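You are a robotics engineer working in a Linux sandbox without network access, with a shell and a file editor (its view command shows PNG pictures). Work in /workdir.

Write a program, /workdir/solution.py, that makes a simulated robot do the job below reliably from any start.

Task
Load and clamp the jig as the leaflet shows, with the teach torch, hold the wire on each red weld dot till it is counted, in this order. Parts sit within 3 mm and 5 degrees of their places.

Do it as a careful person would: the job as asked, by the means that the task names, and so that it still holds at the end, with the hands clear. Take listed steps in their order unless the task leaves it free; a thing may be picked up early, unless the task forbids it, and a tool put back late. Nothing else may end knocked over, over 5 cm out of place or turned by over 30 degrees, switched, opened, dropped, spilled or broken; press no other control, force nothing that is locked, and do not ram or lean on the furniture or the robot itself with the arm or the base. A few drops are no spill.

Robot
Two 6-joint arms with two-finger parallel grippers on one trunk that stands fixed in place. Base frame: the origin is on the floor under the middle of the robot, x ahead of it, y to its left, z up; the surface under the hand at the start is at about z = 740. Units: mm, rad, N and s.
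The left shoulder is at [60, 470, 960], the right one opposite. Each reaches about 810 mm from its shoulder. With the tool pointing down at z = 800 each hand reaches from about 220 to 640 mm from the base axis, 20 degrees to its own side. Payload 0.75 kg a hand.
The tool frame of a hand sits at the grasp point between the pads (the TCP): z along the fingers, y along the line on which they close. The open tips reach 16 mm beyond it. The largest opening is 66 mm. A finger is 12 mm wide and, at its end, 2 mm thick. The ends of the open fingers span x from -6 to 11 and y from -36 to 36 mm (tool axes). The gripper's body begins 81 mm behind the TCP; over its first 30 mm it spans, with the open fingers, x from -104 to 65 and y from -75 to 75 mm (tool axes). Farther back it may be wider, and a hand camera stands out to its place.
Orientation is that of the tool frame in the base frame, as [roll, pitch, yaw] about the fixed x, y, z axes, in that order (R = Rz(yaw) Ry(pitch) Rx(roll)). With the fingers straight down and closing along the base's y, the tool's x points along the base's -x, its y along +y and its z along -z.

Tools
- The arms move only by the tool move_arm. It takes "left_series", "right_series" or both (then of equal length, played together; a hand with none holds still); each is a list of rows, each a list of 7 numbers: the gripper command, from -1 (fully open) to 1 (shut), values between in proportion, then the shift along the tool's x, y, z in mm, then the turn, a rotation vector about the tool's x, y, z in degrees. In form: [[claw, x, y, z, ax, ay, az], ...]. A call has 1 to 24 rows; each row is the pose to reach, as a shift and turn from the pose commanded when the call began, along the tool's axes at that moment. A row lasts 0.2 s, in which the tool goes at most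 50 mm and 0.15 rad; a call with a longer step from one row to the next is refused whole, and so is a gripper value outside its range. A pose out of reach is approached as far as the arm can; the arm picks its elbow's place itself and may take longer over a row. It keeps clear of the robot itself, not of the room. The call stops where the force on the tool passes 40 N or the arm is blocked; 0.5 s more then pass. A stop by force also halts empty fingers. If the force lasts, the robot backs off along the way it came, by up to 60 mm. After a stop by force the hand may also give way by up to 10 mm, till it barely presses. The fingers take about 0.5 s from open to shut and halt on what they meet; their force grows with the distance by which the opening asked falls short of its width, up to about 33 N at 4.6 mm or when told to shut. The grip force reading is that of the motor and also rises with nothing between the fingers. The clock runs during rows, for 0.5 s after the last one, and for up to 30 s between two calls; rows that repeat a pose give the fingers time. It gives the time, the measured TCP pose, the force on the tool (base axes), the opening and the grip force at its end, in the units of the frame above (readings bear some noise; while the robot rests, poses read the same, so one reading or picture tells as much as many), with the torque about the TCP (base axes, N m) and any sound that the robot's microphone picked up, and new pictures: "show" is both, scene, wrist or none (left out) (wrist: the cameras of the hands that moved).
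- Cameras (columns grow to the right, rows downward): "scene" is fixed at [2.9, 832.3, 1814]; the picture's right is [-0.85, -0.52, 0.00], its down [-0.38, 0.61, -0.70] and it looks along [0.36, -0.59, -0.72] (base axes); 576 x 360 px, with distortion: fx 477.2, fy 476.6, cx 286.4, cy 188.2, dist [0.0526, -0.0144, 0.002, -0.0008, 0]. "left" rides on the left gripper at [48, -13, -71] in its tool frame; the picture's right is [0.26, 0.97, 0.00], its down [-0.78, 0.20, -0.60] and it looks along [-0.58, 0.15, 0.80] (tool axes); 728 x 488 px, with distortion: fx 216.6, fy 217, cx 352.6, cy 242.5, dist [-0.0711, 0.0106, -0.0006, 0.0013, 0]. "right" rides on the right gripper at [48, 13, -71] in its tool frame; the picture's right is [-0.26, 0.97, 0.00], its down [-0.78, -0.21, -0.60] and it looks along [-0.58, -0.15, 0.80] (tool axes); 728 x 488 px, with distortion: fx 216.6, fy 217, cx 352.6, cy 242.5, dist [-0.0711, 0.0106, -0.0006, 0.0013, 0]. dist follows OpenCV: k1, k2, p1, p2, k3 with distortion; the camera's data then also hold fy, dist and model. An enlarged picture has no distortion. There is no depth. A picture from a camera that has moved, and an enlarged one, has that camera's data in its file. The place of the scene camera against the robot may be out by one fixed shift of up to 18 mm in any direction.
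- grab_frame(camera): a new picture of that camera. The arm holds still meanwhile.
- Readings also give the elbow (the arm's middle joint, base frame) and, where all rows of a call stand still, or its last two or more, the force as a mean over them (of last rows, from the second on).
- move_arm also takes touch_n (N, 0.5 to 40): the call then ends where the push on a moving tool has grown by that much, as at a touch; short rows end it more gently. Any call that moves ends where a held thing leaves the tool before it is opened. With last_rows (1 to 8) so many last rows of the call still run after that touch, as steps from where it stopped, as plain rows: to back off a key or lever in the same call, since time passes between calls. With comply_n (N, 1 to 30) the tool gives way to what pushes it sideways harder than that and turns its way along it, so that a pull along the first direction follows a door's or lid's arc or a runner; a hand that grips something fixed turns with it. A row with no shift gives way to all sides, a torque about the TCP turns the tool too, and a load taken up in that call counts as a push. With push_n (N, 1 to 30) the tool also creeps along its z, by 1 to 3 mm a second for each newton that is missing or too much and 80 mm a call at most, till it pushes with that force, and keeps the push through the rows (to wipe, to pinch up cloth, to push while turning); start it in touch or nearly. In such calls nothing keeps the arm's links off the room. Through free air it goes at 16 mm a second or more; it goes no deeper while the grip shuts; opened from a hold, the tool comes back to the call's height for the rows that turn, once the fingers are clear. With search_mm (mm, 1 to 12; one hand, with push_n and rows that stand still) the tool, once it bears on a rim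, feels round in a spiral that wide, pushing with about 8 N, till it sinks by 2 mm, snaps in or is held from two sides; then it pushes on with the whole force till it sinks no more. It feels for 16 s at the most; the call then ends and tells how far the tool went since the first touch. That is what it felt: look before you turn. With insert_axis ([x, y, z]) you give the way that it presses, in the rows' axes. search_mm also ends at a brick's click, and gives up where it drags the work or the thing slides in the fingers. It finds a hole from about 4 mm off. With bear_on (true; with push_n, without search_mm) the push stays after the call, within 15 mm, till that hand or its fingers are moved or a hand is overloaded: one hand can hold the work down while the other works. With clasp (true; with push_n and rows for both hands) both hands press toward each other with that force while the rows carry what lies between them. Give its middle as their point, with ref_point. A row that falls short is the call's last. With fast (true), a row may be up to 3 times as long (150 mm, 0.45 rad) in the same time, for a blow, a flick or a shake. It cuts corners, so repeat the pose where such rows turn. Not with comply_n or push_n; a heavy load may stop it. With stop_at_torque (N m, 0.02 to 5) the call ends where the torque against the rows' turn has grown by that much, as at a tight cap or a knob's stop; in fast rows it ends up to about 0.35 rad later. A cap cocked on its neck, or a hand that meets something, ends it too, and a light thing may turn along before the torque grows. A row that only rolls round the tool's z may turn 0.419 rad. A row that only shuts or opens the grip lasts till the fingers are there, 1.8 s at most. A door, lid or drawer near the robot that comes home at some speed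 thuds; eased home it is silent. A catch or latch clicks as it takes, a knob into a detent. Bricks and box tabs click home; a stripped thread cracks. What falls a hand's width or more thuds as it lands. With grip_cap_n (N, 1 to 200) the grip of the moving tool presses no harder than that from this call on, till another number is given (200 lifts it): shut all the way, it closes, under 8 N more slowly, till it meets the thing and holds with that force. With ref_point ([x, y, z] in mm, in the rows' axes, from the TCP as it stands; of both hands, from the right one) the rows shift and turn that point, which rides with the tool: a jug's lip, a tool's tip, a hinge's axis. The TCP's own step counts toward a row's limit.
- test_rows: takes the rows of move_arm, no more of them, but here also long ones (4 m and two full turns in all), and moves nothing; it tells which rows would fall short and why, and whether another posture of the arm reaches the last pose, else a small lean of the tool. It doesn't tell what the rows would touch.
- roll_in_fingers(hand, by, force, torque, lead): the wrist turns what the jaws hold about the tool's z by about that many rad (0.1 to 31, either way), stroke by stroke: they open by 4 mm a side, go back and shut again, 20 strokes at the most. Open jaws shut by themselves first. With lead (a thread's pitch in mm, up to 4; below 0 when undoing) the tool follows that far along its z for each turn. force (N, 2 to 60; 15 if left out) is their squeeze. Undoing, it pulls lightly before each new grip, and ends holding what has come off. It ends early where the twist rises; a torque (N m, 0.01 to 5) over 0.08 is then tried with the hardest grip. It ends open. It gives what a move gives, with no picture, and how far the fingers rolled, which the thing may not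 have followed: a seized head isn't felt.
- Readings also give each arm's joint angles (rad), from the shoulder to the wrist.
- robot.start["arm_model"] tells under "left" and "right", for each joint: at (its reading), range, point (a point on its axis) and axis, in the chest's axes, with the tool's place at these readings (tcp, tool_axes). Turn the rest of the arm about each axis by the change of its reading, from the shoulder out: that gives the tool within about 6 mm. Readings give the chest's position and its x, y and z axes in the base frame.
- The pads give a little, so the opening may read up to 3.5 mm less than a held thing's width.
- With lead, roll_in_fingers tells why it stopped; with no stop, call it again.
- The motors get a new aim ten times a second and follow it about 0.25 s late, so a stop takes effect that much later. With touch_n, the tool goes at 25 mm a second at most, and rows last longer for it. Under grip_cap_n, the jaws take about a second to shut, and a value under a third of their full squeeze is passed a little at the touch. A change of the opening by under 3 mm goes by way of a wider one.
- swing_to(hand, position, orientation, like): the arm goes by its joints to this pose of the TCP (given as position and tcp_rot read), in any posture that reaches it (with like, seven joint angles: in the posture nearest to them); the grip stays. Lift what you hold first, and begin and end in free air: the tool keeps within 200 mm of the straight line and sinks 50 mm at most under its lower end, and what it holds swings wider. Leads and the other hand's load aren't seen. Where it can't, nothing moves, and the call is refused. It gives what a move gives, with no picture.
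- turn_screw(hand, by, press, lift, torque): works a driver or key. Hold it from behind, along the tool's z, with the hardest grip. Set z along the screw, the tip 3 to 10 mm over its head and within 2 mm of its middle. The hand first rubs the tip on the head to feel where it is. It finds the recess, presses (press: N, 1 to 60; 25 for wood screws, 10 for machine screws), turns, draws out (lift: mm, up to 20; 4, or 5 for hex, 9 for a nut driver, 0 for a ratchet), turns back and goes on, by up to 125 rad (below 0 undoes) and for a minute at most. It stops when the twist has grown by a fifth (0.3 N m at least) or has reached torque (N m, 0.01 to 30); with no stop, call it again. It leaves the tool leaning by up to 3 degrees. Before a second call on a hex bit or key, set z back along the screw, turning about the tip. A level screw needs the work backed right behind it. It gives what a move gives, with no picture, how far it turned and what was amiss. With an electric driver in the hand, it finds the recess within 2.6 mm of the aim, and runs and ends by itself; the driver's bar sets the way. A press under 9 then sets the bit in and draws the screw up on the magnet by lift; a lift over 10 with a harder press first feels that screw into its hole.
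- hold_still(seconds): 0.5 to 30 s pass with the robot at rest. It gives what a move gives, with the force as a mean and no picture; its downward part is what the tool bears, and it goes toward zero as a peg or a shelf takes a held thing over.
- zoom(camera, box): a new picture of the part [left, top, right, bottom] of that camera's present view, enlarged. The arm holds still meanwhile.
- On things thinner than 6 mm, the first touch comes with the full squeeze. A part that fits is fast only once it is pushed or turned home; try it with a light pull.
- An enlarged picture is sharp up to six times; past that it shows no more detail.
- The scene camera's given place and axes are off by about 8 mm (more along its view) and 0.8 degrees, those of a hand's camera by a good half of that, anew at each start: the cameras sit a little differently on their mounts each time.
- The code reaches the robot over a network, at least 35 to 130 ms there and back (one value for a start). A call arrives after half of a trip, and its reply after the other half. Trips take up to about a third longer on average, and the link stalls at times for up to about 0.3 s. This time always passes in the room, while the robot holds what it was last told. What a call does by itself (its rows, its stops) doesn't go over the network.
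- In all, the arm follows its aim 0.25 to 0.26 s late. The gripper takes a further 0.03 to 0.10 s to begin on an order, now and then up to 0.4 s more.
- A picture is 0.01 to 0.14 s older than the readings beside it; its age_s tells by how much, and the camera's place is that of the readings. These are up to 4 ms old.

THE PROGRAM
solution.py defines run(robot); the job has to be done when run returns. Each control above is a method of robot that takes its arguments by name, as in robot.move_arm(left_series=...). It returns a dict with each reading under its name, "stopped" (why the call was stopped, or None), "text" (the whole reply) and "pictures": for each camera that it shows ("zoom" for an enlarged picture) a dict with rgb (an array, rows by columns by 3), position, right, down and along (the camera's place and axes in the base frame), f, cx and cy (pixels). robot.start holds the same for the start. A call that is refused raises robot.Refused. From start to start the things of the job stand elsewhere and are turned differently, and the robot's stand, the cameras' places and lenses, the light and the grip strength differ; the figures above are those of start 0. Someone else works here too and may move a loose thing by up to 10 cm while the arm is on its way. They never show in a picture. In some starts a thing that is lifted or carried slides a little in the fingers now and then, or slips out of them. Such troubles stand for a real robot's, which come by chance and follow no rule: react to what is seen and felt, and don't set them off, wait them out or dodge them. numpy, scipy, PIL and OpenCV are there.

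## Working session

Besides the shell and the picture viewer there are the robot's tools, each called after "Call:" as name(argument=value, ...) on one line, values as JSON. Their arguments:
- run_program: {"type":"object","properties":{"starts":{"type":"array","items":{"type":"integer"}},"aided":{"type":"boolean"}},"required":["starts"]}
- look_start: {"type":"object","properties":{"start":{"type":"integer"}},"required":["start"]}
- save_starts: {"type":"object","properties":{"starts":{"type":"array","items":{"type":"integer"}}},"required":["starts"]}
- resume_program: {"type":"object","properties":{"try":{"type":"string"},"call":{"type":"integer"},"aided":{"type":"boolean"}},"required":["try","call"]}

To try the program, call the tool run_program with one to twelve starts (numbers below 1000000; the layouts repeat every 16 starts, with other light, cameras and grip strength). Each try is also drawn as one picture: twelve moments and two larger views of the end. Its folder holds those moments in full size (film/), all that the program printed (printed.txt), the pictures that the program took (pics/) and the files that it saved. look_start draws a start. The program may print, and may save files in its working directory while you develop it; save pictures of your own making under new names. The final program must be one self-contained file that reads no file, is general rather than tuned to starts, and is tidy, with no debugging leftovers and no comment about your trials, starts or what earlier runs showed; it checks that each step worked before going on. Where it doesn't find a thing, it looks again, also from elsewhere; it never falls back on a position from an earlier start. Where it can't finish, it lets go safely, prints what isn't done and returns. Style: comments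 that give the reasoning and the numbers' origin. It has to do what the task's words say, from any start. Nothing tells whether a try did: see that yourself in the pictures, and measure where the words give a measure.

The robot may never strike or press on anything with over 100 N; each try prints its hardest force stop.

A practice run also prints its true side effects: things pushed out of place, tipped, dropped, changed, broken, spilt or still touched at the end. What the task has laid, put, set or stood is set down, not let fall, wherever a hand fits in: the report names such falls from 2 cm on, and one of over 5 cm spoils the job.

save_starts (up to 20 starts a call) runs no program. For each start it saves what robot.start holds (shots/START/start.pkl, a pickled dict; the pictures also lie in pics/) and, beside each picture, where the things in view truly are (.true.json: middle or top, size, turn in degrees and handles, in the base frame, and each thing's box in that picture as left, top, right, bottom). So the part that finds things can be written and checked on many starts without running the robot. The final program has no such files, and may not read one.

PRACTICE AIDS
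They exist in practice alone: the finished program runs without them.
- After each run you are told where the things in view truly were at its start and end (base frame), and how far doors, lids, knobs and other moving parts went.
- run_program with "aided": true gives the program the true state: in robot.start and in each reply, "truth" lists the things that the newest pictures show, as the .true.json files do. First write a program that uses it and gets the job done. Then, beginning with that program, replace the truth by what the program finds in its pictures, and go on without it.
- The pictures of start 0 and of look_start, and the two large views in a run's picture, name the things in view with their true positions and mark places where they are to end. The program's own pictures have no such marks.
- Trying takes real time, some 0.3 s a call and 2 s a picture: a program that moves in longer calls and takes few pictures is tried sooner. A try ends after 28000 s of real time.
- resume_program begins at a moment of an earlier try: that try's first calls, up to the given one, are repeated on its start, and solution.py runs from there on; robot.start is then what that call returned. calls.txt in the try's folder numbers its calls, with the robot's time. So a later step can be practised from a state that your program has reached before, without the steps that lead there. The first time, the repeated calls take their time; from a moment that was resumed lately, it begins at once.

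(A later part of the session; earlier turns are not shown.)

```bash
cd /workdir && cat src/p9_clamps.py src/pa_torch.py dev/exp3_run.py dev/spy.py dev/harness.py dev/truth.py dev/mock.py dev/lib.py dev/lg
```

```text
# ------------------------------------------------------------------ shutting the clamps

def read_lever(cell, arm, view, k):
    """The angle by which a clamp is seen to be open."""
    lever, quadrant = cell.levers[k], QUADRANTS[k]
    close = cell.enlarge(arm.name, view, carry(lever_pose(quadrant, 0), box((-75, 55), (-20, 20), (-30, 75)).points))
    poses = lever_pose(quadrant, np.arange(0, LEVER_OPEN + 1, 10))
    fit = max((measure(close, LEVER, pose, cell.obstacles(lever), pose, sigmas(1, 1, 1, 0.3, 3, 0.3)) for pose in poses),
              key=lambda fit: fit.evidence)
    if fit.share < 0.6:
        raise Trouble("a clamp's handle is not seen")
    angle = -to_step(inverse(poses[0]) @ fit.pose)[4]
    lever.put(lever_pose(quadrant, angle))
    return angle


def plan_stroke(arms, quadrant, place, start, end, obstacles):
    """The cost, arm and tool poses to turn a lever that is held at a place (x, z) of its frame.

    Handle and pad are round, so the fingers may close on them from any side, and the lever can
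    swing between the pads: the hand's lean against the lever changes evenly along the stroke.
    """
    angles = np.linspace(start, end, 2 + int((start - end) / 12))
    spins, leans = np.arange(0, 360, 15), np.arange(-160, 161, 5)
    holds = shift(place[0], 0, place[1]) @ turn('z', spins)[:, None] @ hold(0, 0, leans, 4)
    tools = lever_pose(quadrant, angles) @ holds[:, :, None]
    costs = np.array([reach_cost(arm, tools) for arm in arms]) + np.sin(np.radians(spins))[:, None, None] ** 2
    first, last = combinations(*[range(len(leans))] * 2)
    ways, steps, known = np.linspace(first, last, len(angles)).T.round().astype(int), np.arange(len(angles)), set()
    while True:
        totals = costs[:, :, ways, steps].mean(-1) + abs(first - last) / 30
        a, s, w = np.unravel_index(totals.argmin(), totals.shape)
        if np.isinf(totals[a, s, w]):
            return None
        new = {(s, lean, step) for lean, step in zip(ways[w], steps)} - known
        if not new:
            fine = np.linspace((start, leans[ways[w, 0]]), (end, leans[ways[w, -1]]), 2 + int((start - end) / 4))
            return totals[a, s, w], arms[a], (lever_pose(quadrant, fine[:, 0]) @ shift(place[0], 0, place[1])
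                                              @ turn('z', spins[s]) @ hold(0, 0, fine[:, 1], 4))
        for _, lean, step in new:
            # The lever's other end is in the way too; only at the ends of the stroke do the fingers open.
            far_end = [solid for solid in LEVER.solids if solid.distance(np.array([place[0], 0, place[1]])) > 25]
            around = obstacles + moved(far_end, lever_pose(quadrant, angles[step]))
            costs[:, s, lean, step] += crowding(tools[s, lean, step], 25 if step in (0, steps[-1]) else 17, around)
        known |= new


HANDLE, PAD = [(-6, 54), (-6, 42)], (40.5, -5)


def shut_clamp(cell, k):
    lever, quadrant = cell.levers[k], QUADRANTS[k]
    arm = cell.nearest_arm(lever.place)
    for side in ((0, 0), (0, 0.5), (0, -0.5), (-0.5, 0)) * 2:
        try:
            angle = read_lever(cell, arm, cell.look_at(arm, lever.place, 240, side), k)
            if angle < 3:
                return
            obstacles = cell.obstacles(lever)
            strokes = [plan_stroke(cell.arms, quadrant, place, angle, -3, obstacles) for place in HANDLE]
            if not any(strokes):  # an open handle may be out of reach; the lever's other end brings it up
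                strokes = [plan_stroke(cell.arms, quadrant, PAD, angle, 25, obstacles)] if angle > 35 else []
            if not any(strokes):
                raise Trouble('no hand can get at a clamp')
            _, arm, tools = min(filter(None, strokes), key=lambda stroke: stroke[0])
            cell.travel(arm, arm.joints_for(hover_over(tools[0], cell.obstacles())))
            cell.look(arm)
            grasp(arm, tools[0], 17, obstacles)
            arm.follow(subdivide([arm.q, *arm.joints_for(tools)], 0.5), free=False)
            arm.open(roomy_opening(arm.pose, 17, obstacles))
            rise(arm, 70)
        except Trouble as error:
            print('Trying again: %s.' % error)
            recover(cell)
    raise Trouble('a clamp does not shut')


def shut_clamps(cell):
    """The farthest first, since a shut clamp's handle stands in the way."""
    places = [lever.place for lever in cell.levers]
    for k in np.argsort([-length(cell.nearest_arm(place).shoulder[:3, 3] - place) for place in places]):
        shut_clamp(cell, k)


# ------------------------------------------------------------------ teaching the dots

DOTS = np.array([(x * DOT, y * 117.5, FRAME) for x, y in QUADRANTS])


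def plan_torch(arm, obstacles):
    """The grip on the torch, and its pose at each dot, with the nozzle as near plumb as reach allows."""
    along, lean, flip = combinations((-10, 0, 10, 20), range(-42, 43, 7), (0, 180))
    grips = hold(along, -4, lean) @ shift(*FINGER_TIPS) @ turn('z', flip) @ shift(*-FINGER_TIPS)
    yaw, slant = combinations(range(-170, 11, 6), range(0, 41, 4))
    poses = shift(*DOTS.T)[:, None] @ turn('z', yaw) @ turn('y', slant) @ inverse(WIRE)
    awkward = np.array([[0 if clearance(moved(TORCH.solids, shift(z=8) @ pose), obstacles) > 9 else np.inf
                         for pose in row] for row in poses]) + (yaw / 120) ** 2 + (slant / 20) ** 4
    plans = []
    for grip, offset in zip(grips, along):
        tool = TORCH_AT_REST @ grip
        # The wrist must not take the long way round, which would wind the cable about the hand.
        rolls = (arm.joints_for(poses @ grip) - arm.joints_for(tool))[..., [3, 5]].sum(-1)
        costs = reach_cost(arm, poses @ grip, 15) + awkward + np.where(abs(rolls + yaw) < 120, 0, np.inf)
        cost = reach_cost(arm, tool[None], 35)[0] + crowding(tool, 38, obstacles) + (offset / 10) ** 2
        plans.append((cost + costs.min(1).sum() / 2, grip, poses[range(len(DOTS)), costs.argmin(1)]))
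    cost, grip, poses = min(plans, key=lambda plan: plan[0])
    if np.isinf(cost):
        raise Trouble('the torch cannot be brought to all dots')
    return grip, poses
def _aided(old,c,a,v):
    had=list(c.parts); T=true_parts(STATE['truth'],STATE['J']); old(c,a,v); new=[p for p in c.parts if p not in had]; c.parts=had
    mid=lambda p:carry(p.pose,(0,0,(p.kind.low[2]+p.kind.high[2])/2)); same=lambda p,t,d:p.kind is t.kind and length(mid(p)-mid(t))<d
    for t in T:
        if not c.missing(t.kind) or any(same(p,t,16) for p in c.parts): continue
        ok=[p for p in new if same(p,t,7)]
        if ok: c.parts.append(ok[0])
        elif t.pose[2,2]>.99 and length(t.place-v.eye)<360: c.parts.append(t); log('  AIDED',t.kind.name,t.place)
def torch_test(c):
    L,a=c.arms; grip,poses=plan_torch(a,c.obstacles(c.torch)); log('torch',grip[:3],[(heading(p[:3,0]).round(),tilt((p@WIRE)[:3,2]).round()) for p in poses])
    tt=lambda:[(np.array(t['handles'][0])-STATE['J']*(1,1,0),t['yaw'],t['tilt'],t['foot_top_z']) for t in STATE['truth'] if 'torch' in t['name']]
    a.opening=66; c.travel(a,a.joints_for(hover_over(TORCH_AT_REST@grip,c.obstacles()))); v=c.look(a)
    f=measure(v,TORCH,TORCH_AT_REST,c.obstacles(c.torch),TORCH_AT_REST,sigmas(3,3,3,1,1,1)); log(' seen',STATE['cal'],f.share,f.count,f.step,tt())
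    grasp(a,TORCH_AT_REST@grip,28,c.obstacles(c.torch)); a.held=c.torch; g=inverse(TORCH_AT_REST)@a.pose; a.grip=g@shift(y=inverse(g)[1,3]); log(' gap',a.gap,a.reply['right_grasp_force']); rise(a,35); check_grip(c,a); log(tt())
    def unit_(): c.enlarge('scene',c.scene,TEACH_UNIT.points); 
    unit_()
    for i in (1,3,0,2):
        pose=poses[i]; c.travel(a,a.joints_for(shift(z=30)@pose@a.grip)); check_grip(c,a); log('DOT',i,err(a.load_pose,pose),tt())
        for z in (15,8,4,1,-2):
            a.reach(shift(z=z)@pose@a.grip,1,[carry(inverse(a.grip),WIRE[:3,3])]); r=c.robot.hold_still(seconds=1.5)
            w=c.enlarge('scene',c.scene,carry(a.load_pose,TORCH.points[TORCH.points[:,0]<-40])); f=measure(w,TORCH,a.load_pose,c.obstacles(),a.load_pose,sigmas(2,2,2,1,2,1))
            log(' z',z,'belief',(a.load_pose@WIRE)[:3,3]-DOTS[i],'scene',(f.pose@WIRE)[:3,3]-DOTS[i],'%.2f'%f.share,a.load_pose[:3,3],tt(),a.reply['right_contact_force'],{k:x for k,x in r.items() if not k.startswith(('left','right','chest','text','truth','pict','time','stopped'))})
        unit_(); c.look(a); rise(a,25)
    c.travel(a,a.joints_for(shift(z=35)@TORCH_AT_REST@a.grip)); check_grip(c,a); log(tt()); T=TORCH_AT_REST@a.grip; a.reach(shift(z=20)@T,1.5); a.slide(shift(z=-2)@T,4,False); a.let_go(); a.open(45); rise(a,45); c.look(a); log(tt())
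def run(robot):
    robot=Spy(robot); J=[t['centre'] for t in STATE['truth'] if t['name']=='small weld jig']
    if J: STATE['J']=np.array(J[0]); wrap(Cell,'spot_parts',_aided)
    mode=STATE.get('mode') or ('CT' if J[0][1] in (110,) or J[0][:2]==[530,-90] else 'LCT')
    c=Cell(robot); attempt(c.find_jig)
    for a in c.arms: attempt(c.look_at,a,(0,0,PLATE))
    attempt(c.survey)
    if 'L' in mode and not attempt(load_jig,c): attempt(recover,c)
    if 'C' in mode: attempt(shut_clamps,c)
    if 'T' in mode: attempt(torch_test,c)
    attempt(c.park,*c.arms)
# ---- logging wrappers
JOINTS=[]
def err(A,B): return np.r_[(A-B)[:3,3],to_step(A@inverse(B))[3:]]
def tp(kind,near):
    c=[p for p in true_parts(STATE['truth'],STATE['J']) if p.kind is kind] if 'J' in STATE else []
    if not c: return ''
    mid=(0,0,(kind.low[2]+kind.high[2])/2); P=min(c,key=lambda p:length(carry(p.pose,mid)-carry(near,mid))).pose
    return 'T%s %.0f/%.0f'%(carry(near,mid)-carry(P,mid),tilt(near[:3,2]),tilt(P[:3,2]))
def wrap(o,n,f):
    old=o[n] if isinstance(o,dict) else getattr(o,n); new=lambda *a,**k:f(old,*a,**k)
    o.update({n:new}) if isinstance(o,dict) else setattr(o,n,new)
def _things(c): return [(t.kind.name,next((a.load_pose for a in c.arms if a.held is t),t.pose)) for t in c.parts+c.levers+[c.torch,c.leaflet]]
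def _look(old,c,a):
    STATE['cell']=c; v=old(c,a); dump(sys._getframe(2).f_code.co_name,v,tool=a.pose,gap=a.gap,side=a.name,things=_things(c)); return v
def _enl(old,c,cam,view,pts):
    v=old(c,cam,view,pts); a=[a for a in c.arms if a.name==cam]; dump('zoom',v,side=cam,things=_things(c),**(dict(tool=a[0].pose,gap=a[0].gap) if a else {})); return v
def _cal(old,a,v,o):
    p=a.pose; f=old(a,v,o); STATE['cal']='cal(%s %.1f)'%('%.2f'%f.share if f else '-',length((a.pose-p)[:3,3])); return f
def desc(m):
    g=m.grip@shift(*FINGER_TIPS); return '%s%+.0f%s'%(m.arm.name[0],np.degrees(np.arctan2(-g[0,2],-g[2,2])),'@%.0f'%g[0,3] if m.part.kind in BARS else '')
def _plan(old,arms,part,slots,obs):
    m=old(arms,part,slots,obs); log('MOVE',part.kind.name,part.place.round(),'tilt %.0f'%tilt(part.pose[:3,2]),*((desc(m),'->',m.target[:3,3].round(),'cost %.0f'%m.cost) if m else ['NONE'])); return m
def _best(old,v,k,poses,o): STATE['fit']=old(v,k,poses,o); return STATE['fit']
def _meas(old,*a): f=old(*a); STATE.setdefault('fits',[]).append(f); return f
def _exam(old,c,a,part):
    p=part.pose; STATE['fits']=[]
    try: return old(c,a,part)
    finally: log(' examine',STATE['cal'],'%.2f'%max(f.share for f in STATE['fits'][:2]),'moved %.1f'%distance_between(part.kind,p,part.pose),tp(part.kind,part.pose))
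def _grip(old,c,a):
    p=a.load_pose; k=a.held.kind; STATE['fits']=[]; r=old(c,a); log(' grip',STATE['cal'],'%.2f/%d'%(max(f.share for f in STATE['fits']),len(STATE['fits'])),'moved %.1f'%distance_between(k,p,a.load_pose),a.load_pose[:3,3],tp(k,a.load_pose)); return r
def _send(old,a,aims,**k):
    b=a.aim,a.q
    try: return old(a,aims,**k)
    finally: JOINTS.append((a.name,STATE['n'],*b,np.array(list(aims))[-6:],a.q,a.held.kind.name if a.held else None,a.reply[a.name+'_contact_force'],a.pose))
def _reach(old,a,pose,tol,*p):
    n=STATE['n']
    try: old(a,pose,tol,*p)
    finally:
        if STATE['n']-n>8: log('  reach',STATE['n']-n,np.array(a.miss(pose,*p)),a.q.round())
def _put(old,c,m,s):
    r=old(c,m,s)
    if not r: log(' PUT FAILED')
    return r
def _spot(old,c,a,v):
    had=list(c.parts); n=STATE['n']; old(c,a,v); new=[p for p in c.parts if p not in had]
    if STATE['n']>n: log(' spot',a.name,STATE['cal'],'zooms',STATE['n']-n,*['%s%s%s'%(p.kind.name[:2],p.place[:2].round(),tp(p.kind,p.pose)) for p in new])
def _lever(old,c,a,v,k):
    STATE['fits']=[]; r=old(c,a,v,k); log('lever',QUADRANTS[k],STATE['cal'],'%.1f'%r,'%.2f'%max(f.share for f in STATE['fits']),[t['now'] for t in STATE['truth'] if 'now' in t]); return r
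import sys
for _o,_n,_f in ((Cell,'look',_look),(Cell,'enlarge',_enl),(Cell,'spot_parts',_spot),(Arm,'calibrate',_cal),(Arm,'send',_send),(Arm,'reach',_reach)): wrap(_o,_n,_f)
for _n,_f in (('plan_move',_plan),('measure',_meas),('examine',_exam),('check_grip',_grip),('put',_put),('read_lever',_lever)): wrap(globals(),_n,_f)
_print=print
def print(*a,**k): _print(*a,**k) if k else log('PRINT',*a)
def attempt(f,*a):
    try: f(*a); return True
    except Exception: log(traceback.format_exc()[-900:]); _print(traceback.format_exc()[-200:])
    finally: pickle.dump(JOINTS,open('joints.pkl','wb'))

# ---- development harness
import pickle, time, traceback
np.set_printoptions(suppress=True,linewidth=220,precision=2)
_LOG=open('log.txt','w'); _T0=time.time(); DUMP=[]; STATE={'truth':[], 'n':0}
def log(*a): print('[%d %d]'%(STATE['n'],time.time()-_T0),*a,file=_LOG,flush=True)
class Spy:
    def __init__(s,r):
        s._r=r; s.start=r.start; s.Refused=r.Refused; STATE['truth']=r.start.get('truth',[])
    def __getattr__(s,n):
        f=getattr(s._r,n)
        def call(**kw):
            rep=f(**kw); STATE['n']+=1
            if rep.get('truth'): STATE['truth']=rep['truth']
            extra=[l for l in rep['text'].split('\n') if l and not l.startswith(('left_','right_','chest','time','truth'))] if n not in('zoom','grab_frame') else []
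            extra=[l for l in extra if 'pics/' not in l and 'joints allow' not in l]
            if rep['stopped'] or extra: log('  !!',n,rep['stopped'],' | '.join(extra)[:400])
            return rep
        return call
def dump(tag,view=None,**kw):
    if view is not None: view=copy.copy(view); view.rgb=view.rgb.astype(np.uint8); view={k:v for k,v in view.__dict__.items() if k not in('hand','fit')}
    with open('dump.pkl','ab') as f: pickle.dump(dict(tag=tag,view=view,n=STATE['n'],truth=STATE['truth'],J=STATE.get('J'),**kw),f)
LY=90
KINDS={'long frame rail':RAIL,'marked cross tube':MARKED,'plain cross tube':PLAIN,'locating pin':PIN,'weld bush':BUSH}
def true_pose(t,J):
    k=KINDS[t['name']]; c=np.array(t['centre'],float)-(J[0],J[1],0); c[2]=np.mean(t['foot_top_z']) if t['tilt']<2 else c[2]
    if k in BARS: return shift(*c)@turn('z',t['yaw'])
    return shift(*c)@turn('z',t['yaw']+LY)@turn('y',t['tilt'])@shift(z=-(k.low[2]+k.high[2])/2)
def true_parts(T,J): return [Thing(KINDS[t['name']],true_pose(t,J)) for t in T if t['name'] in KINDS]
# crude kinematic mock, only to catch python errors. usage: mock.py layout mode [slip call numbers]
import sys,os; sys.path.insert(0,'/workdir/dev')
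import lib as M, numpy as np, pickle, cv2
from lib import shift,turn,inverse,carry,Thing,length,Rotation
from t3 import world
class Mock:
    class Refused(Exception): pass
    def __init__(s,lay,slips=()):
        arms,s.parts,s.oth=world(lay); s.st=pickle.load(open(f'/workdir/shots/{lay}/start.pkl','rb')); s.J=M.SHOULDERS['left']@inverse(arms[0].shoulder); s.Ji=inverse(s.J)
        s.T={a.name:a.reading.copy() for a in arms}; s.gap={n:66. for n in s.T}; s.held={}; s.n=0; s.slips=slips; s.rng=np.random.default_rng(lay); s.carried=0; s.t=0
        s.mount={n:inverse(s.T[n])@M.View(s.st['pictures'][n]).pose for n in s.T}; s.start=s.rep(['left','right','scene'])
    def rep(s,cams=(),stopped=None):
        r=dict(stopped=stopped,text='',time=s.t,pictures={c:s.pic(c) for c in cams})
        for n,T in s.T.items(): r.update({n+'_position':T[:3,3].tolist(),n+'_tcp_rot':Rotation.from_matrix(T[:3,:3]).as_euler('xyz').tolist(),n+'_opening':s.gap[n],n+'_joint angles':[0]*7,n+'_contact_force':[0,0,0],n+'_grasp_force':0})
        return r
    def pic(s,c,b=None):
        p=dict(s.st['pictures'][c]); P=M.View(p).pose if c=='scene' else s.T[c]@s.mount[c]
        p.update(position=P[:3,3],right=P[:3,0],down=P[:3,1],along=P[:3,2],dist=np.zeros(5)); h,w=p['rgb'].shape[:2]
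        if b: k=w/(b[2]-b[0]); p.update(f=p['f']*k,fy=p['fy']*k,cx=(p['cx']-b[0])*k,cy=(p['cy']-b[1])*k)
        v=M.View(p); v.pose=s.Ji@P; u=np.stack(np.meshgrid(np.arange(w),np.arange(h)),-1); R=(np.dstack([(u-v.middle)/v.focal,np.ones((h,w))])@v.pose[:3,:3].T).astype(np.float32)
        Z=np.full((h,w),1e9,np.float32); im=np.full((h,w,3),70.,np.float32)
        col={M.BRASS:(200,150,30),M.DARK:(62,62,66),M.BLUE:(50,110,230),M.RED:(210,30,30),M.SLATE:(80,100,125)}
        it=[(x,None,(190,150,100) if x is M.BENCH_TOP else (80,100,125) if x in M.FIXED[-3:] else None) for x in M.FIXED]+[(x,t,None) for t in s.parts+s.oth for x in t.solids]
        if c!='scene': it+=[(x,None,(25,25,25)) for x in M.moved(M.finger_pair(M.FINGER,s.gap[c])+M.finger_pair(M.FINGER_END,s.gap[c]),s.Ji@s.T[c])]
        for x,t,k in it:
            front=carry(inverse(v.pose),x.points)[:,2]>5
            if not front.any(): continue
            px=v.project(x.points); lo,hi=(np.clip(px.min(0)-8,0,v.size).astype(int),np.clip(px.max(0)+9,0,v.size).astype(int)) if front.all() else ((0,0),v.size)
            sl=np.s_[lo[1]:hi[1],lo[0]:hi[0]]; r=R[sl]
            if not r.size: continue
            rate=r@x.planes[:,:3].T.astype(np.float32)+1e-9; cr=-(x.planes@np.r_[v.eye,1]).astype(np.float32)/rate; en=np.where(rate<0,cr,-1e9); t0=en.max(-1); hit=(t0<np.where(rate>0,cr,1e9).min(-1))&(t0>0)&(t0<Z[sl])
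            nz=x.planes[en.argmax(-1)[hit],2][:,None]; k=k or (col.get(tuple(x.outline[0,4])) if len(x.outline) else None)
            C=np.array(k)*(.55+.45*np.maximum(nz,0)**3) if k else np.array((110,88,65))+np.array((100,122,145))*np.maximum(nz,0)**3
            if t and t.kind in M.BARS+(M.BUSH,):
                L=carry(inverse(t.pose),v.eye+r[hit]*t0[hit,None]); X,Y,Zz=abs(L[:,0]),L[:,1],L[:,2]
                C[(np.hypot(X-82*(t.kind is M.RAIL),Y)<{M.RAIL:6.3,M.BUSH:3.8}.get(t.kind,5.3))&(abs(Zz)>11.9)]=35
                if t.kind is M.MARKED: C[(Zz>12.4)&((np.hypot(X-40.5,Y)<3.5)|(abs(X-33)<1)&(abs(Y)<9))]=(210,30,30)
            im[sl][hit]=C; Z[sl][hit]=t0[hit]
        p['rgb']=np.clip(cv2.GaussianBlur(im,(0,0),.7)+s.rng.normal(0,1.5,(h,w,1)),0,255).astype(np.uint8); return p
    def drop(s,n):
        t,_=s.held.pop(n)
        if t.kind in(M.LEVER,M.TORCH): return
        near=[p for k,p in M.SLOTS if k is t.kind and M.distance_between(k,t.pose,p)<9]; t.put(near[0] if near else M.rested(t.kind,M.levelled(t.kind,t.pose))); return t
    def move_arm(s,show=None,**kw):
        n='left' if 'left_series' in kw else 'right'; rows=np.array(kw[n+'_series']); assert 1<=len(rows)<=24 and abs(rows[:,0]).max()<=1; s.t+=len(rows)*.2+.5
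        P=[np.eye(4)]+[M.to_pose(r[1:]) for r in rows]
        for a,b in zip(P,P[1:]): d=M.to_step(inverse(a)@b); assert length(d[:3])<=50 and length(d[3:])<=8.59,d
        s.T[n]=s.T[n]@P[-1]; T=s.Ji@s.T[n]; o=33*(1-rows[-1,0]); stop=None
        if n in s.held:
            t,g=s.held[n]
            if t.kind is M.LEVER: q=M.QUADRANTS[s.oth.index(t)]; t.put(min(M.lever_pose(q,np.arange(101)),key=lambda L:length(carry(L,g)-carry(T,(3.5,0,12)))))
            else: t.put(T@g)
            s.carried+=len(rows)>12
            if o>0: s.drop(n)
            elif len(rows)>12 and s.carried in s.slips and t in s.parts: t.put(t.pose@turn('x',90)); s.drop(n); stop='the held thing left the tool'
        elif o==0 and s.gap[n]>0:
            c=carry(T,(3.5,0,12)); t,x=min(((t,x) for t in s.parts+s.oth for x in t.solids),key=lambda p:p[1].distance(c))
            if x.distance(c)<1: s.held[n]=(t,carry(inverse(t.pose),c) if t.kind is M.LEVER else inverse(T)@t.pose); s.gap[n]=17 if t.kind is M.LEVER else (x.distance(c+np.outer(np.arange(-33,33,.5),T[:3,1]))<0).sum()/2
        if n not in s.held: s.gap[n]=o
        return s.rep([n] if show else [],stop)
    def swing_to(s,**kw): return s.rep()
    def hold_still(s,seconds): s.t+=seconds; return s.rep()
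    def grab_frame(s,camera): return s.rep([camera])
    def zoom(s,camera,box): r=s.rep(); r['pictures']['zoom']=s.pic(camera,box); return r
if __name__=='__main__':
    d='/tmp/mock'+sys.argv[1]; os.makedirs(d,exist_ok=True); os.chdir(d); os.system('rm -f dump.pkl')
    r=Mock(int(sys.argv[1]),[int(x) for x in sys.argv[3:]]); G={'__name__':'sol'}; exec(compile(open('/workdir/solution.py').read(),'/workdir/solution.py','exec'),G)
    if 'L' not in sys.argv[2]: r.parts=[Thing(k,p) for k,p in M.SLOTS]
    if 'STATE' in G: G['STATE']['mode']=sys.argv[2]
    G['run'](r); print('end',[min(round(M.distance_between(k,t.pose,p)) for t in r.parts if t.kind is k) for k,p in M.SLOTS],round(r.t))
import glob,pickle,json,sys,time,os
for _f in sorted(glob.glob('/workdir/src/p*.py')): exec(compile(open(_f).read(),_f,'exec'))
np.set_printoptions(suppress=True,linewidth=200,precision=2)
sys.path.insert(0,'/workdir')
from sheet import sheet
def load(f):
    d=json.load(open(f[:-4]+'.json')); d['rgb']=cv2.imread(f)[...,::-1]; return View(d)
def draw(view,items,box=None,k=1):
    im=np.ascontiguousarray(view.rgb[...,::-1].astype(np.uint8))
    if box is None: box=(0,0,*view.size)
    im=cv2.resize(im[box[1]:box[3],box[0]:box[2]],None,fx=k,fy=k,interpolation=cv2.INTER_CUBIC)
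    for pts,col in items:
        for u in (view.project(pts)-box[:2]+.5)*k:
            if 0<=u[0]<im.shape[1] and 0<=u[1]<im.shape[0]: im[int(u[1]),int(u[0])]=col
    return im
exec(open('/workdir/dev/truth.py').read())
def dumps(d):
    out=[]
    with open(f'/workdir/runs/{d}/dump.pkl','rb') as f:
        while True:
            try: x=pickle.load(f)
            except Exception: break
            if x['view']:
                v=View.__new__(View); v.__dict__.update(x['view']); v.rgb=v.rgb.astype(np.float32); v.hand=moved(finger_pair(FINGER,x['gap'])+HAND_BODY[:1],x['tool']) if 'tool' in x else []; x['view']=v
            out.append(x)
    return out
KN={k.name:k for k in (RAIL,PLAIN,MARKED,PIN,BUSH,LEVER,TORCH,LEAFLET)}
def show(d,box=None,k=1):
    v=d['view']; th=[Thing(KN[n],p) for n,p in d['things']]; so=FIXED+sum([t.solids for t in th],[]); items=[]
    if d.get('kind'): t=Thing(KN[d['kind']],d['pose']); so=so+t.solids; items.append((v.contour(carry_outline(t.pose,t.kind.outline),so)[:,0],(255,0,255)))
    items.append((v.contour(JIG_OUTLINE,so)[:,0],(0,255,0)))
    for t in th: items.append((v.contour(carry_outline(t.pose,t.kind.outline),so)[:,0],(255,255,0)))
    im=draw(v,[i for i in items if len(i[0])],box,k); cv2.putText(im,'%d %s'%(d['n'],d['tag']),(3,im.shape[0]-5),0,.5,(0,255,255)); return im
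def plotj(C,Q,f='/workdir/v/a.png',sc=(45,18,45,45,45,45),W=1300):
    im=np.full((780,W,3),255,np.uint8)
    for k in range(6):
        for A,col in((C,(200,0,0)),(Q,(0,0,200))):
            y=65+130*k-(A[:,k]-np.median(Q[:,k]))*sc[k]
            pts=np.c_[np.arange(len(y))*(W-10)/len(y)+5,y].astype(np.int32); cv2.polylines(im,[pts],False,col,1)
            for p in pts: cv2.circle(im,tuple(map(int,p)),2,col,-1)
    cv2.imwrite(f,im)
#!/usr/bin/env python3
import re,sys
t=open((sys.argv[1] if '/' in sys.argv[1] else '/workdir/runs/'+sys.argv[1])+'/log.txt').read()
t=re.sub(r'np\.\w+\(([^)]*)\)',r'\1',t)
t=re.sub(r'\[[-\d. ]+\]',lambda m:'['+' '.join(('%.1f'%float(x)).replace('-0.0','0').replace('.0','').replace('0.','.') if abs(float(x))<.95 else ('%.1f'%float(x)).replace('.0','') for x in m.group()[1:-1].split())+']',t); t=re.sub(r' +',' ',t); t=re.sub(r'^\[(\d+) \d+\]',r'\1',t,flags=re.M)
print('\n'.join(l for l in t.split('\n') if not re.search(r'None (left|right) joints allow[^|]*$',l)))
```

```bash
cd /workdir && export OMP_NUM_THREADS=1 OPENBLAS_NUM_THREADS=1 && sed -i "s/if 'L' not in sys.argv\[2\]: r.parts/if 'L' not in sys.argv[2] and 'E' not in sys.argv[2]: r.parts/" dev/mock.py && dev/build exp3_run && (timeout 500 python3 dev/mock.py 6 ECT 2>&1 | tail -20; dev/lg /tmp/mock6 | cut -c1-220 | tail -50)
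```

```text
end [348, 375, 321, 486, 531, 267, 193, 176, 76, 97, 73, 4] 347
41 spot right cal(0.75 0.4) zooms 1 pi[205 -160]
44 lever (1, 1) cal(0.78 0.8) 99.5 1.00 []
58 lever (1, 1) cal(0.72 0.3) 24.7 1.00 []
73 lever (1, 1) cal(0.80 0.1) -0.0 1.00 []
76 lever (1, -1) cal(0.76 0.1) 99.8 1.00 []
91 lever (1, -1) cal(0.75 0.1) 25.8 1.00 []
106 lever (1, -1) cal(0.71 0.1) 0.0 1.00 []
109 lever (-1, 1) cal(0.78 0.2) 98.6 1.00 []
123 lever (-1, 1) cal(0.75 0.0) -0.1 1.00 []
126 lever (-1, -1) cal(0.79 0.1) 98.4 1.00 []
140 lever (-1, -1) cal(0.77 0.1) -0.0 1.00 []
140 torch [[-1 0 -.1 5.4]
 [0 1 0 0]
 [.1 0 -1 11.4]] [(-110.0, 20.0), (-26.0, 4.0), (-116.0, 28.0), (-104.0, 12.0)]
143 seen cal(0.68 0.1) 0.9869281045751634 151 [-.1 0 0 0 -.1 0] []
148 gap 28.0 0
151 grip cal(0.64 0.1) 0.97/1 moved 0.2 [40.9 -344.9 901.1] 
151 []
155 grip cal(- 0.0) 0.96/1 moved 0.1 [44.5 -158.8 967.2] 
155 DOT 1 [0 .1 29.9 0 0 0] []
158 z 15 belief [-.1 .2 15] scene [-.3 .1 15.1] 0.95 [44.4 -158.8 952.3] [] [0, 0, 0] {}
161 z 8 belief [-.1 .2 8] scene [-.4 .3 8.1] 0.96 [44.4 -158.8 945.3] [] [0, 0, 0] {}
164 z 4 belief [-.1 .2 4] scene [-.3 .1 4.1] 0.97 [44.4 -158.8 941.3] [] [0, 0, 0] {}
167 z 1 belief [-.1 .2 1] scene [-.3 .3 1.1] 0.98 [44.4 -158.8 938.3] [] [0, 0, 0] {}
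170 z -2 belief [-.1 .2 -2] scene [-.4 .4 -1.9] 0.97 [44.4 -158.8 935.3] [] [0, 0, 0] {}
176 grip cal(- 0.0) 0.96/1 moved 0.0 [12.6 -229.5 952.6] 
176 DOT 3 [0 0 30 0 -.1 0] []
179 z 15 belief [-.1 .2 15] scene [0 .1 15] 0.96 [12.5 -229.2 937.6] [] [0, 0, 0] {}
182 z 8 belief [-.1 .2 8] scene [-.1 .4 8.1] 0.97 [12.5 -229.3 930.6] [] [0, 0, 0] {}
185 z 4 belief [-.1 .2 4] scene [-.1 .3 4.1] 0.96 [12.5 -229.3 926.6] [] [0, 0, 0] {}
188 z 1 belief [-.1 .1 1] scene [-.2 .7 1.4] 0.96 [12.5 -229.3 923.6] [] [0, 0, 0] {}
191 z -2 belief [-.1 .1 -2] scene [-.3 .9 -1.6] 0.98 [12.5 -229.3 920.6] [] [0, 0, 0] {}
197 grip cal(0.76 0.1) 0.97/1 moved 0.1 [-86.3 -8.3 935.2] 
197 DOT 0 [0 .1 30.1 .1 .1 0] []
200 z 15 belief [.3 -.3 15] scene [.5 -.3 15.1] 1.00 [-86.1 -8.6 920.1] [] [0, 0, 0] {}
203 z 8 belief [.3 -.2 8] scene [.2 .1 8.4] 1.00 [-86.1 -8.6 913.1] [] [0, 0, 0] {}
206 z 4 belief [.2 -.2 4] scene [.4 -.3 4.1] 1.00 [-86.1 -8.6 909.1] [] [0, 0, 0] {}
209 z 1 belief [.2 -.2 1] scene [.2 .1 1.4] 0.98 [-86.1 -8.6 906.1] [] [0, 0, 0] {}
212 z -2 belief [.3 -.3 -2] scene [.3 .1 -1.6] 0.98 [-86.1 -8.6 903.1] [] [0, 0, 0] {}
218 grip cal(0.77 0.1) 0.95/1 moved 0.1 [-25.2 -17.4 915.1] 
218 DOT 2 [.1 -.1 29.9 0 0 0] []
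221 z 15 belief [.1 -.2 15] scene [.2 0 15.3] 0.97 [-25.1 -17.4 900.3] [] [0, 0, 0] {}
224 z 8 belief [.2 -.2 8] scene [.1 .2 8.5] 0.99 [-25.1 -17.4 893.3] [] [0, 0, 0] {}
227 z 4 belief [.2 -.3 4] scene [.3 -.2 4.2] 0.99 [-25.1 -17.4 889.3] [] [0, 0, 0] {}
230 z 1 belief [.1 -.1 1] scene [.1 .1 1.4] 0.99 [-25.2 -17.3 886.3] [] [0, 0, 0] {}
233 z -2 belief [.1 -.1 -2] scene [.2 0 -1.7] 0.99 [-25.2 -17.4 883.3] [] [0, 0, 0] {}
240 grip cal(0.64 0.0) 0.98/1 moved 0.1 [40 -345 893] 
240 []
245 []
```

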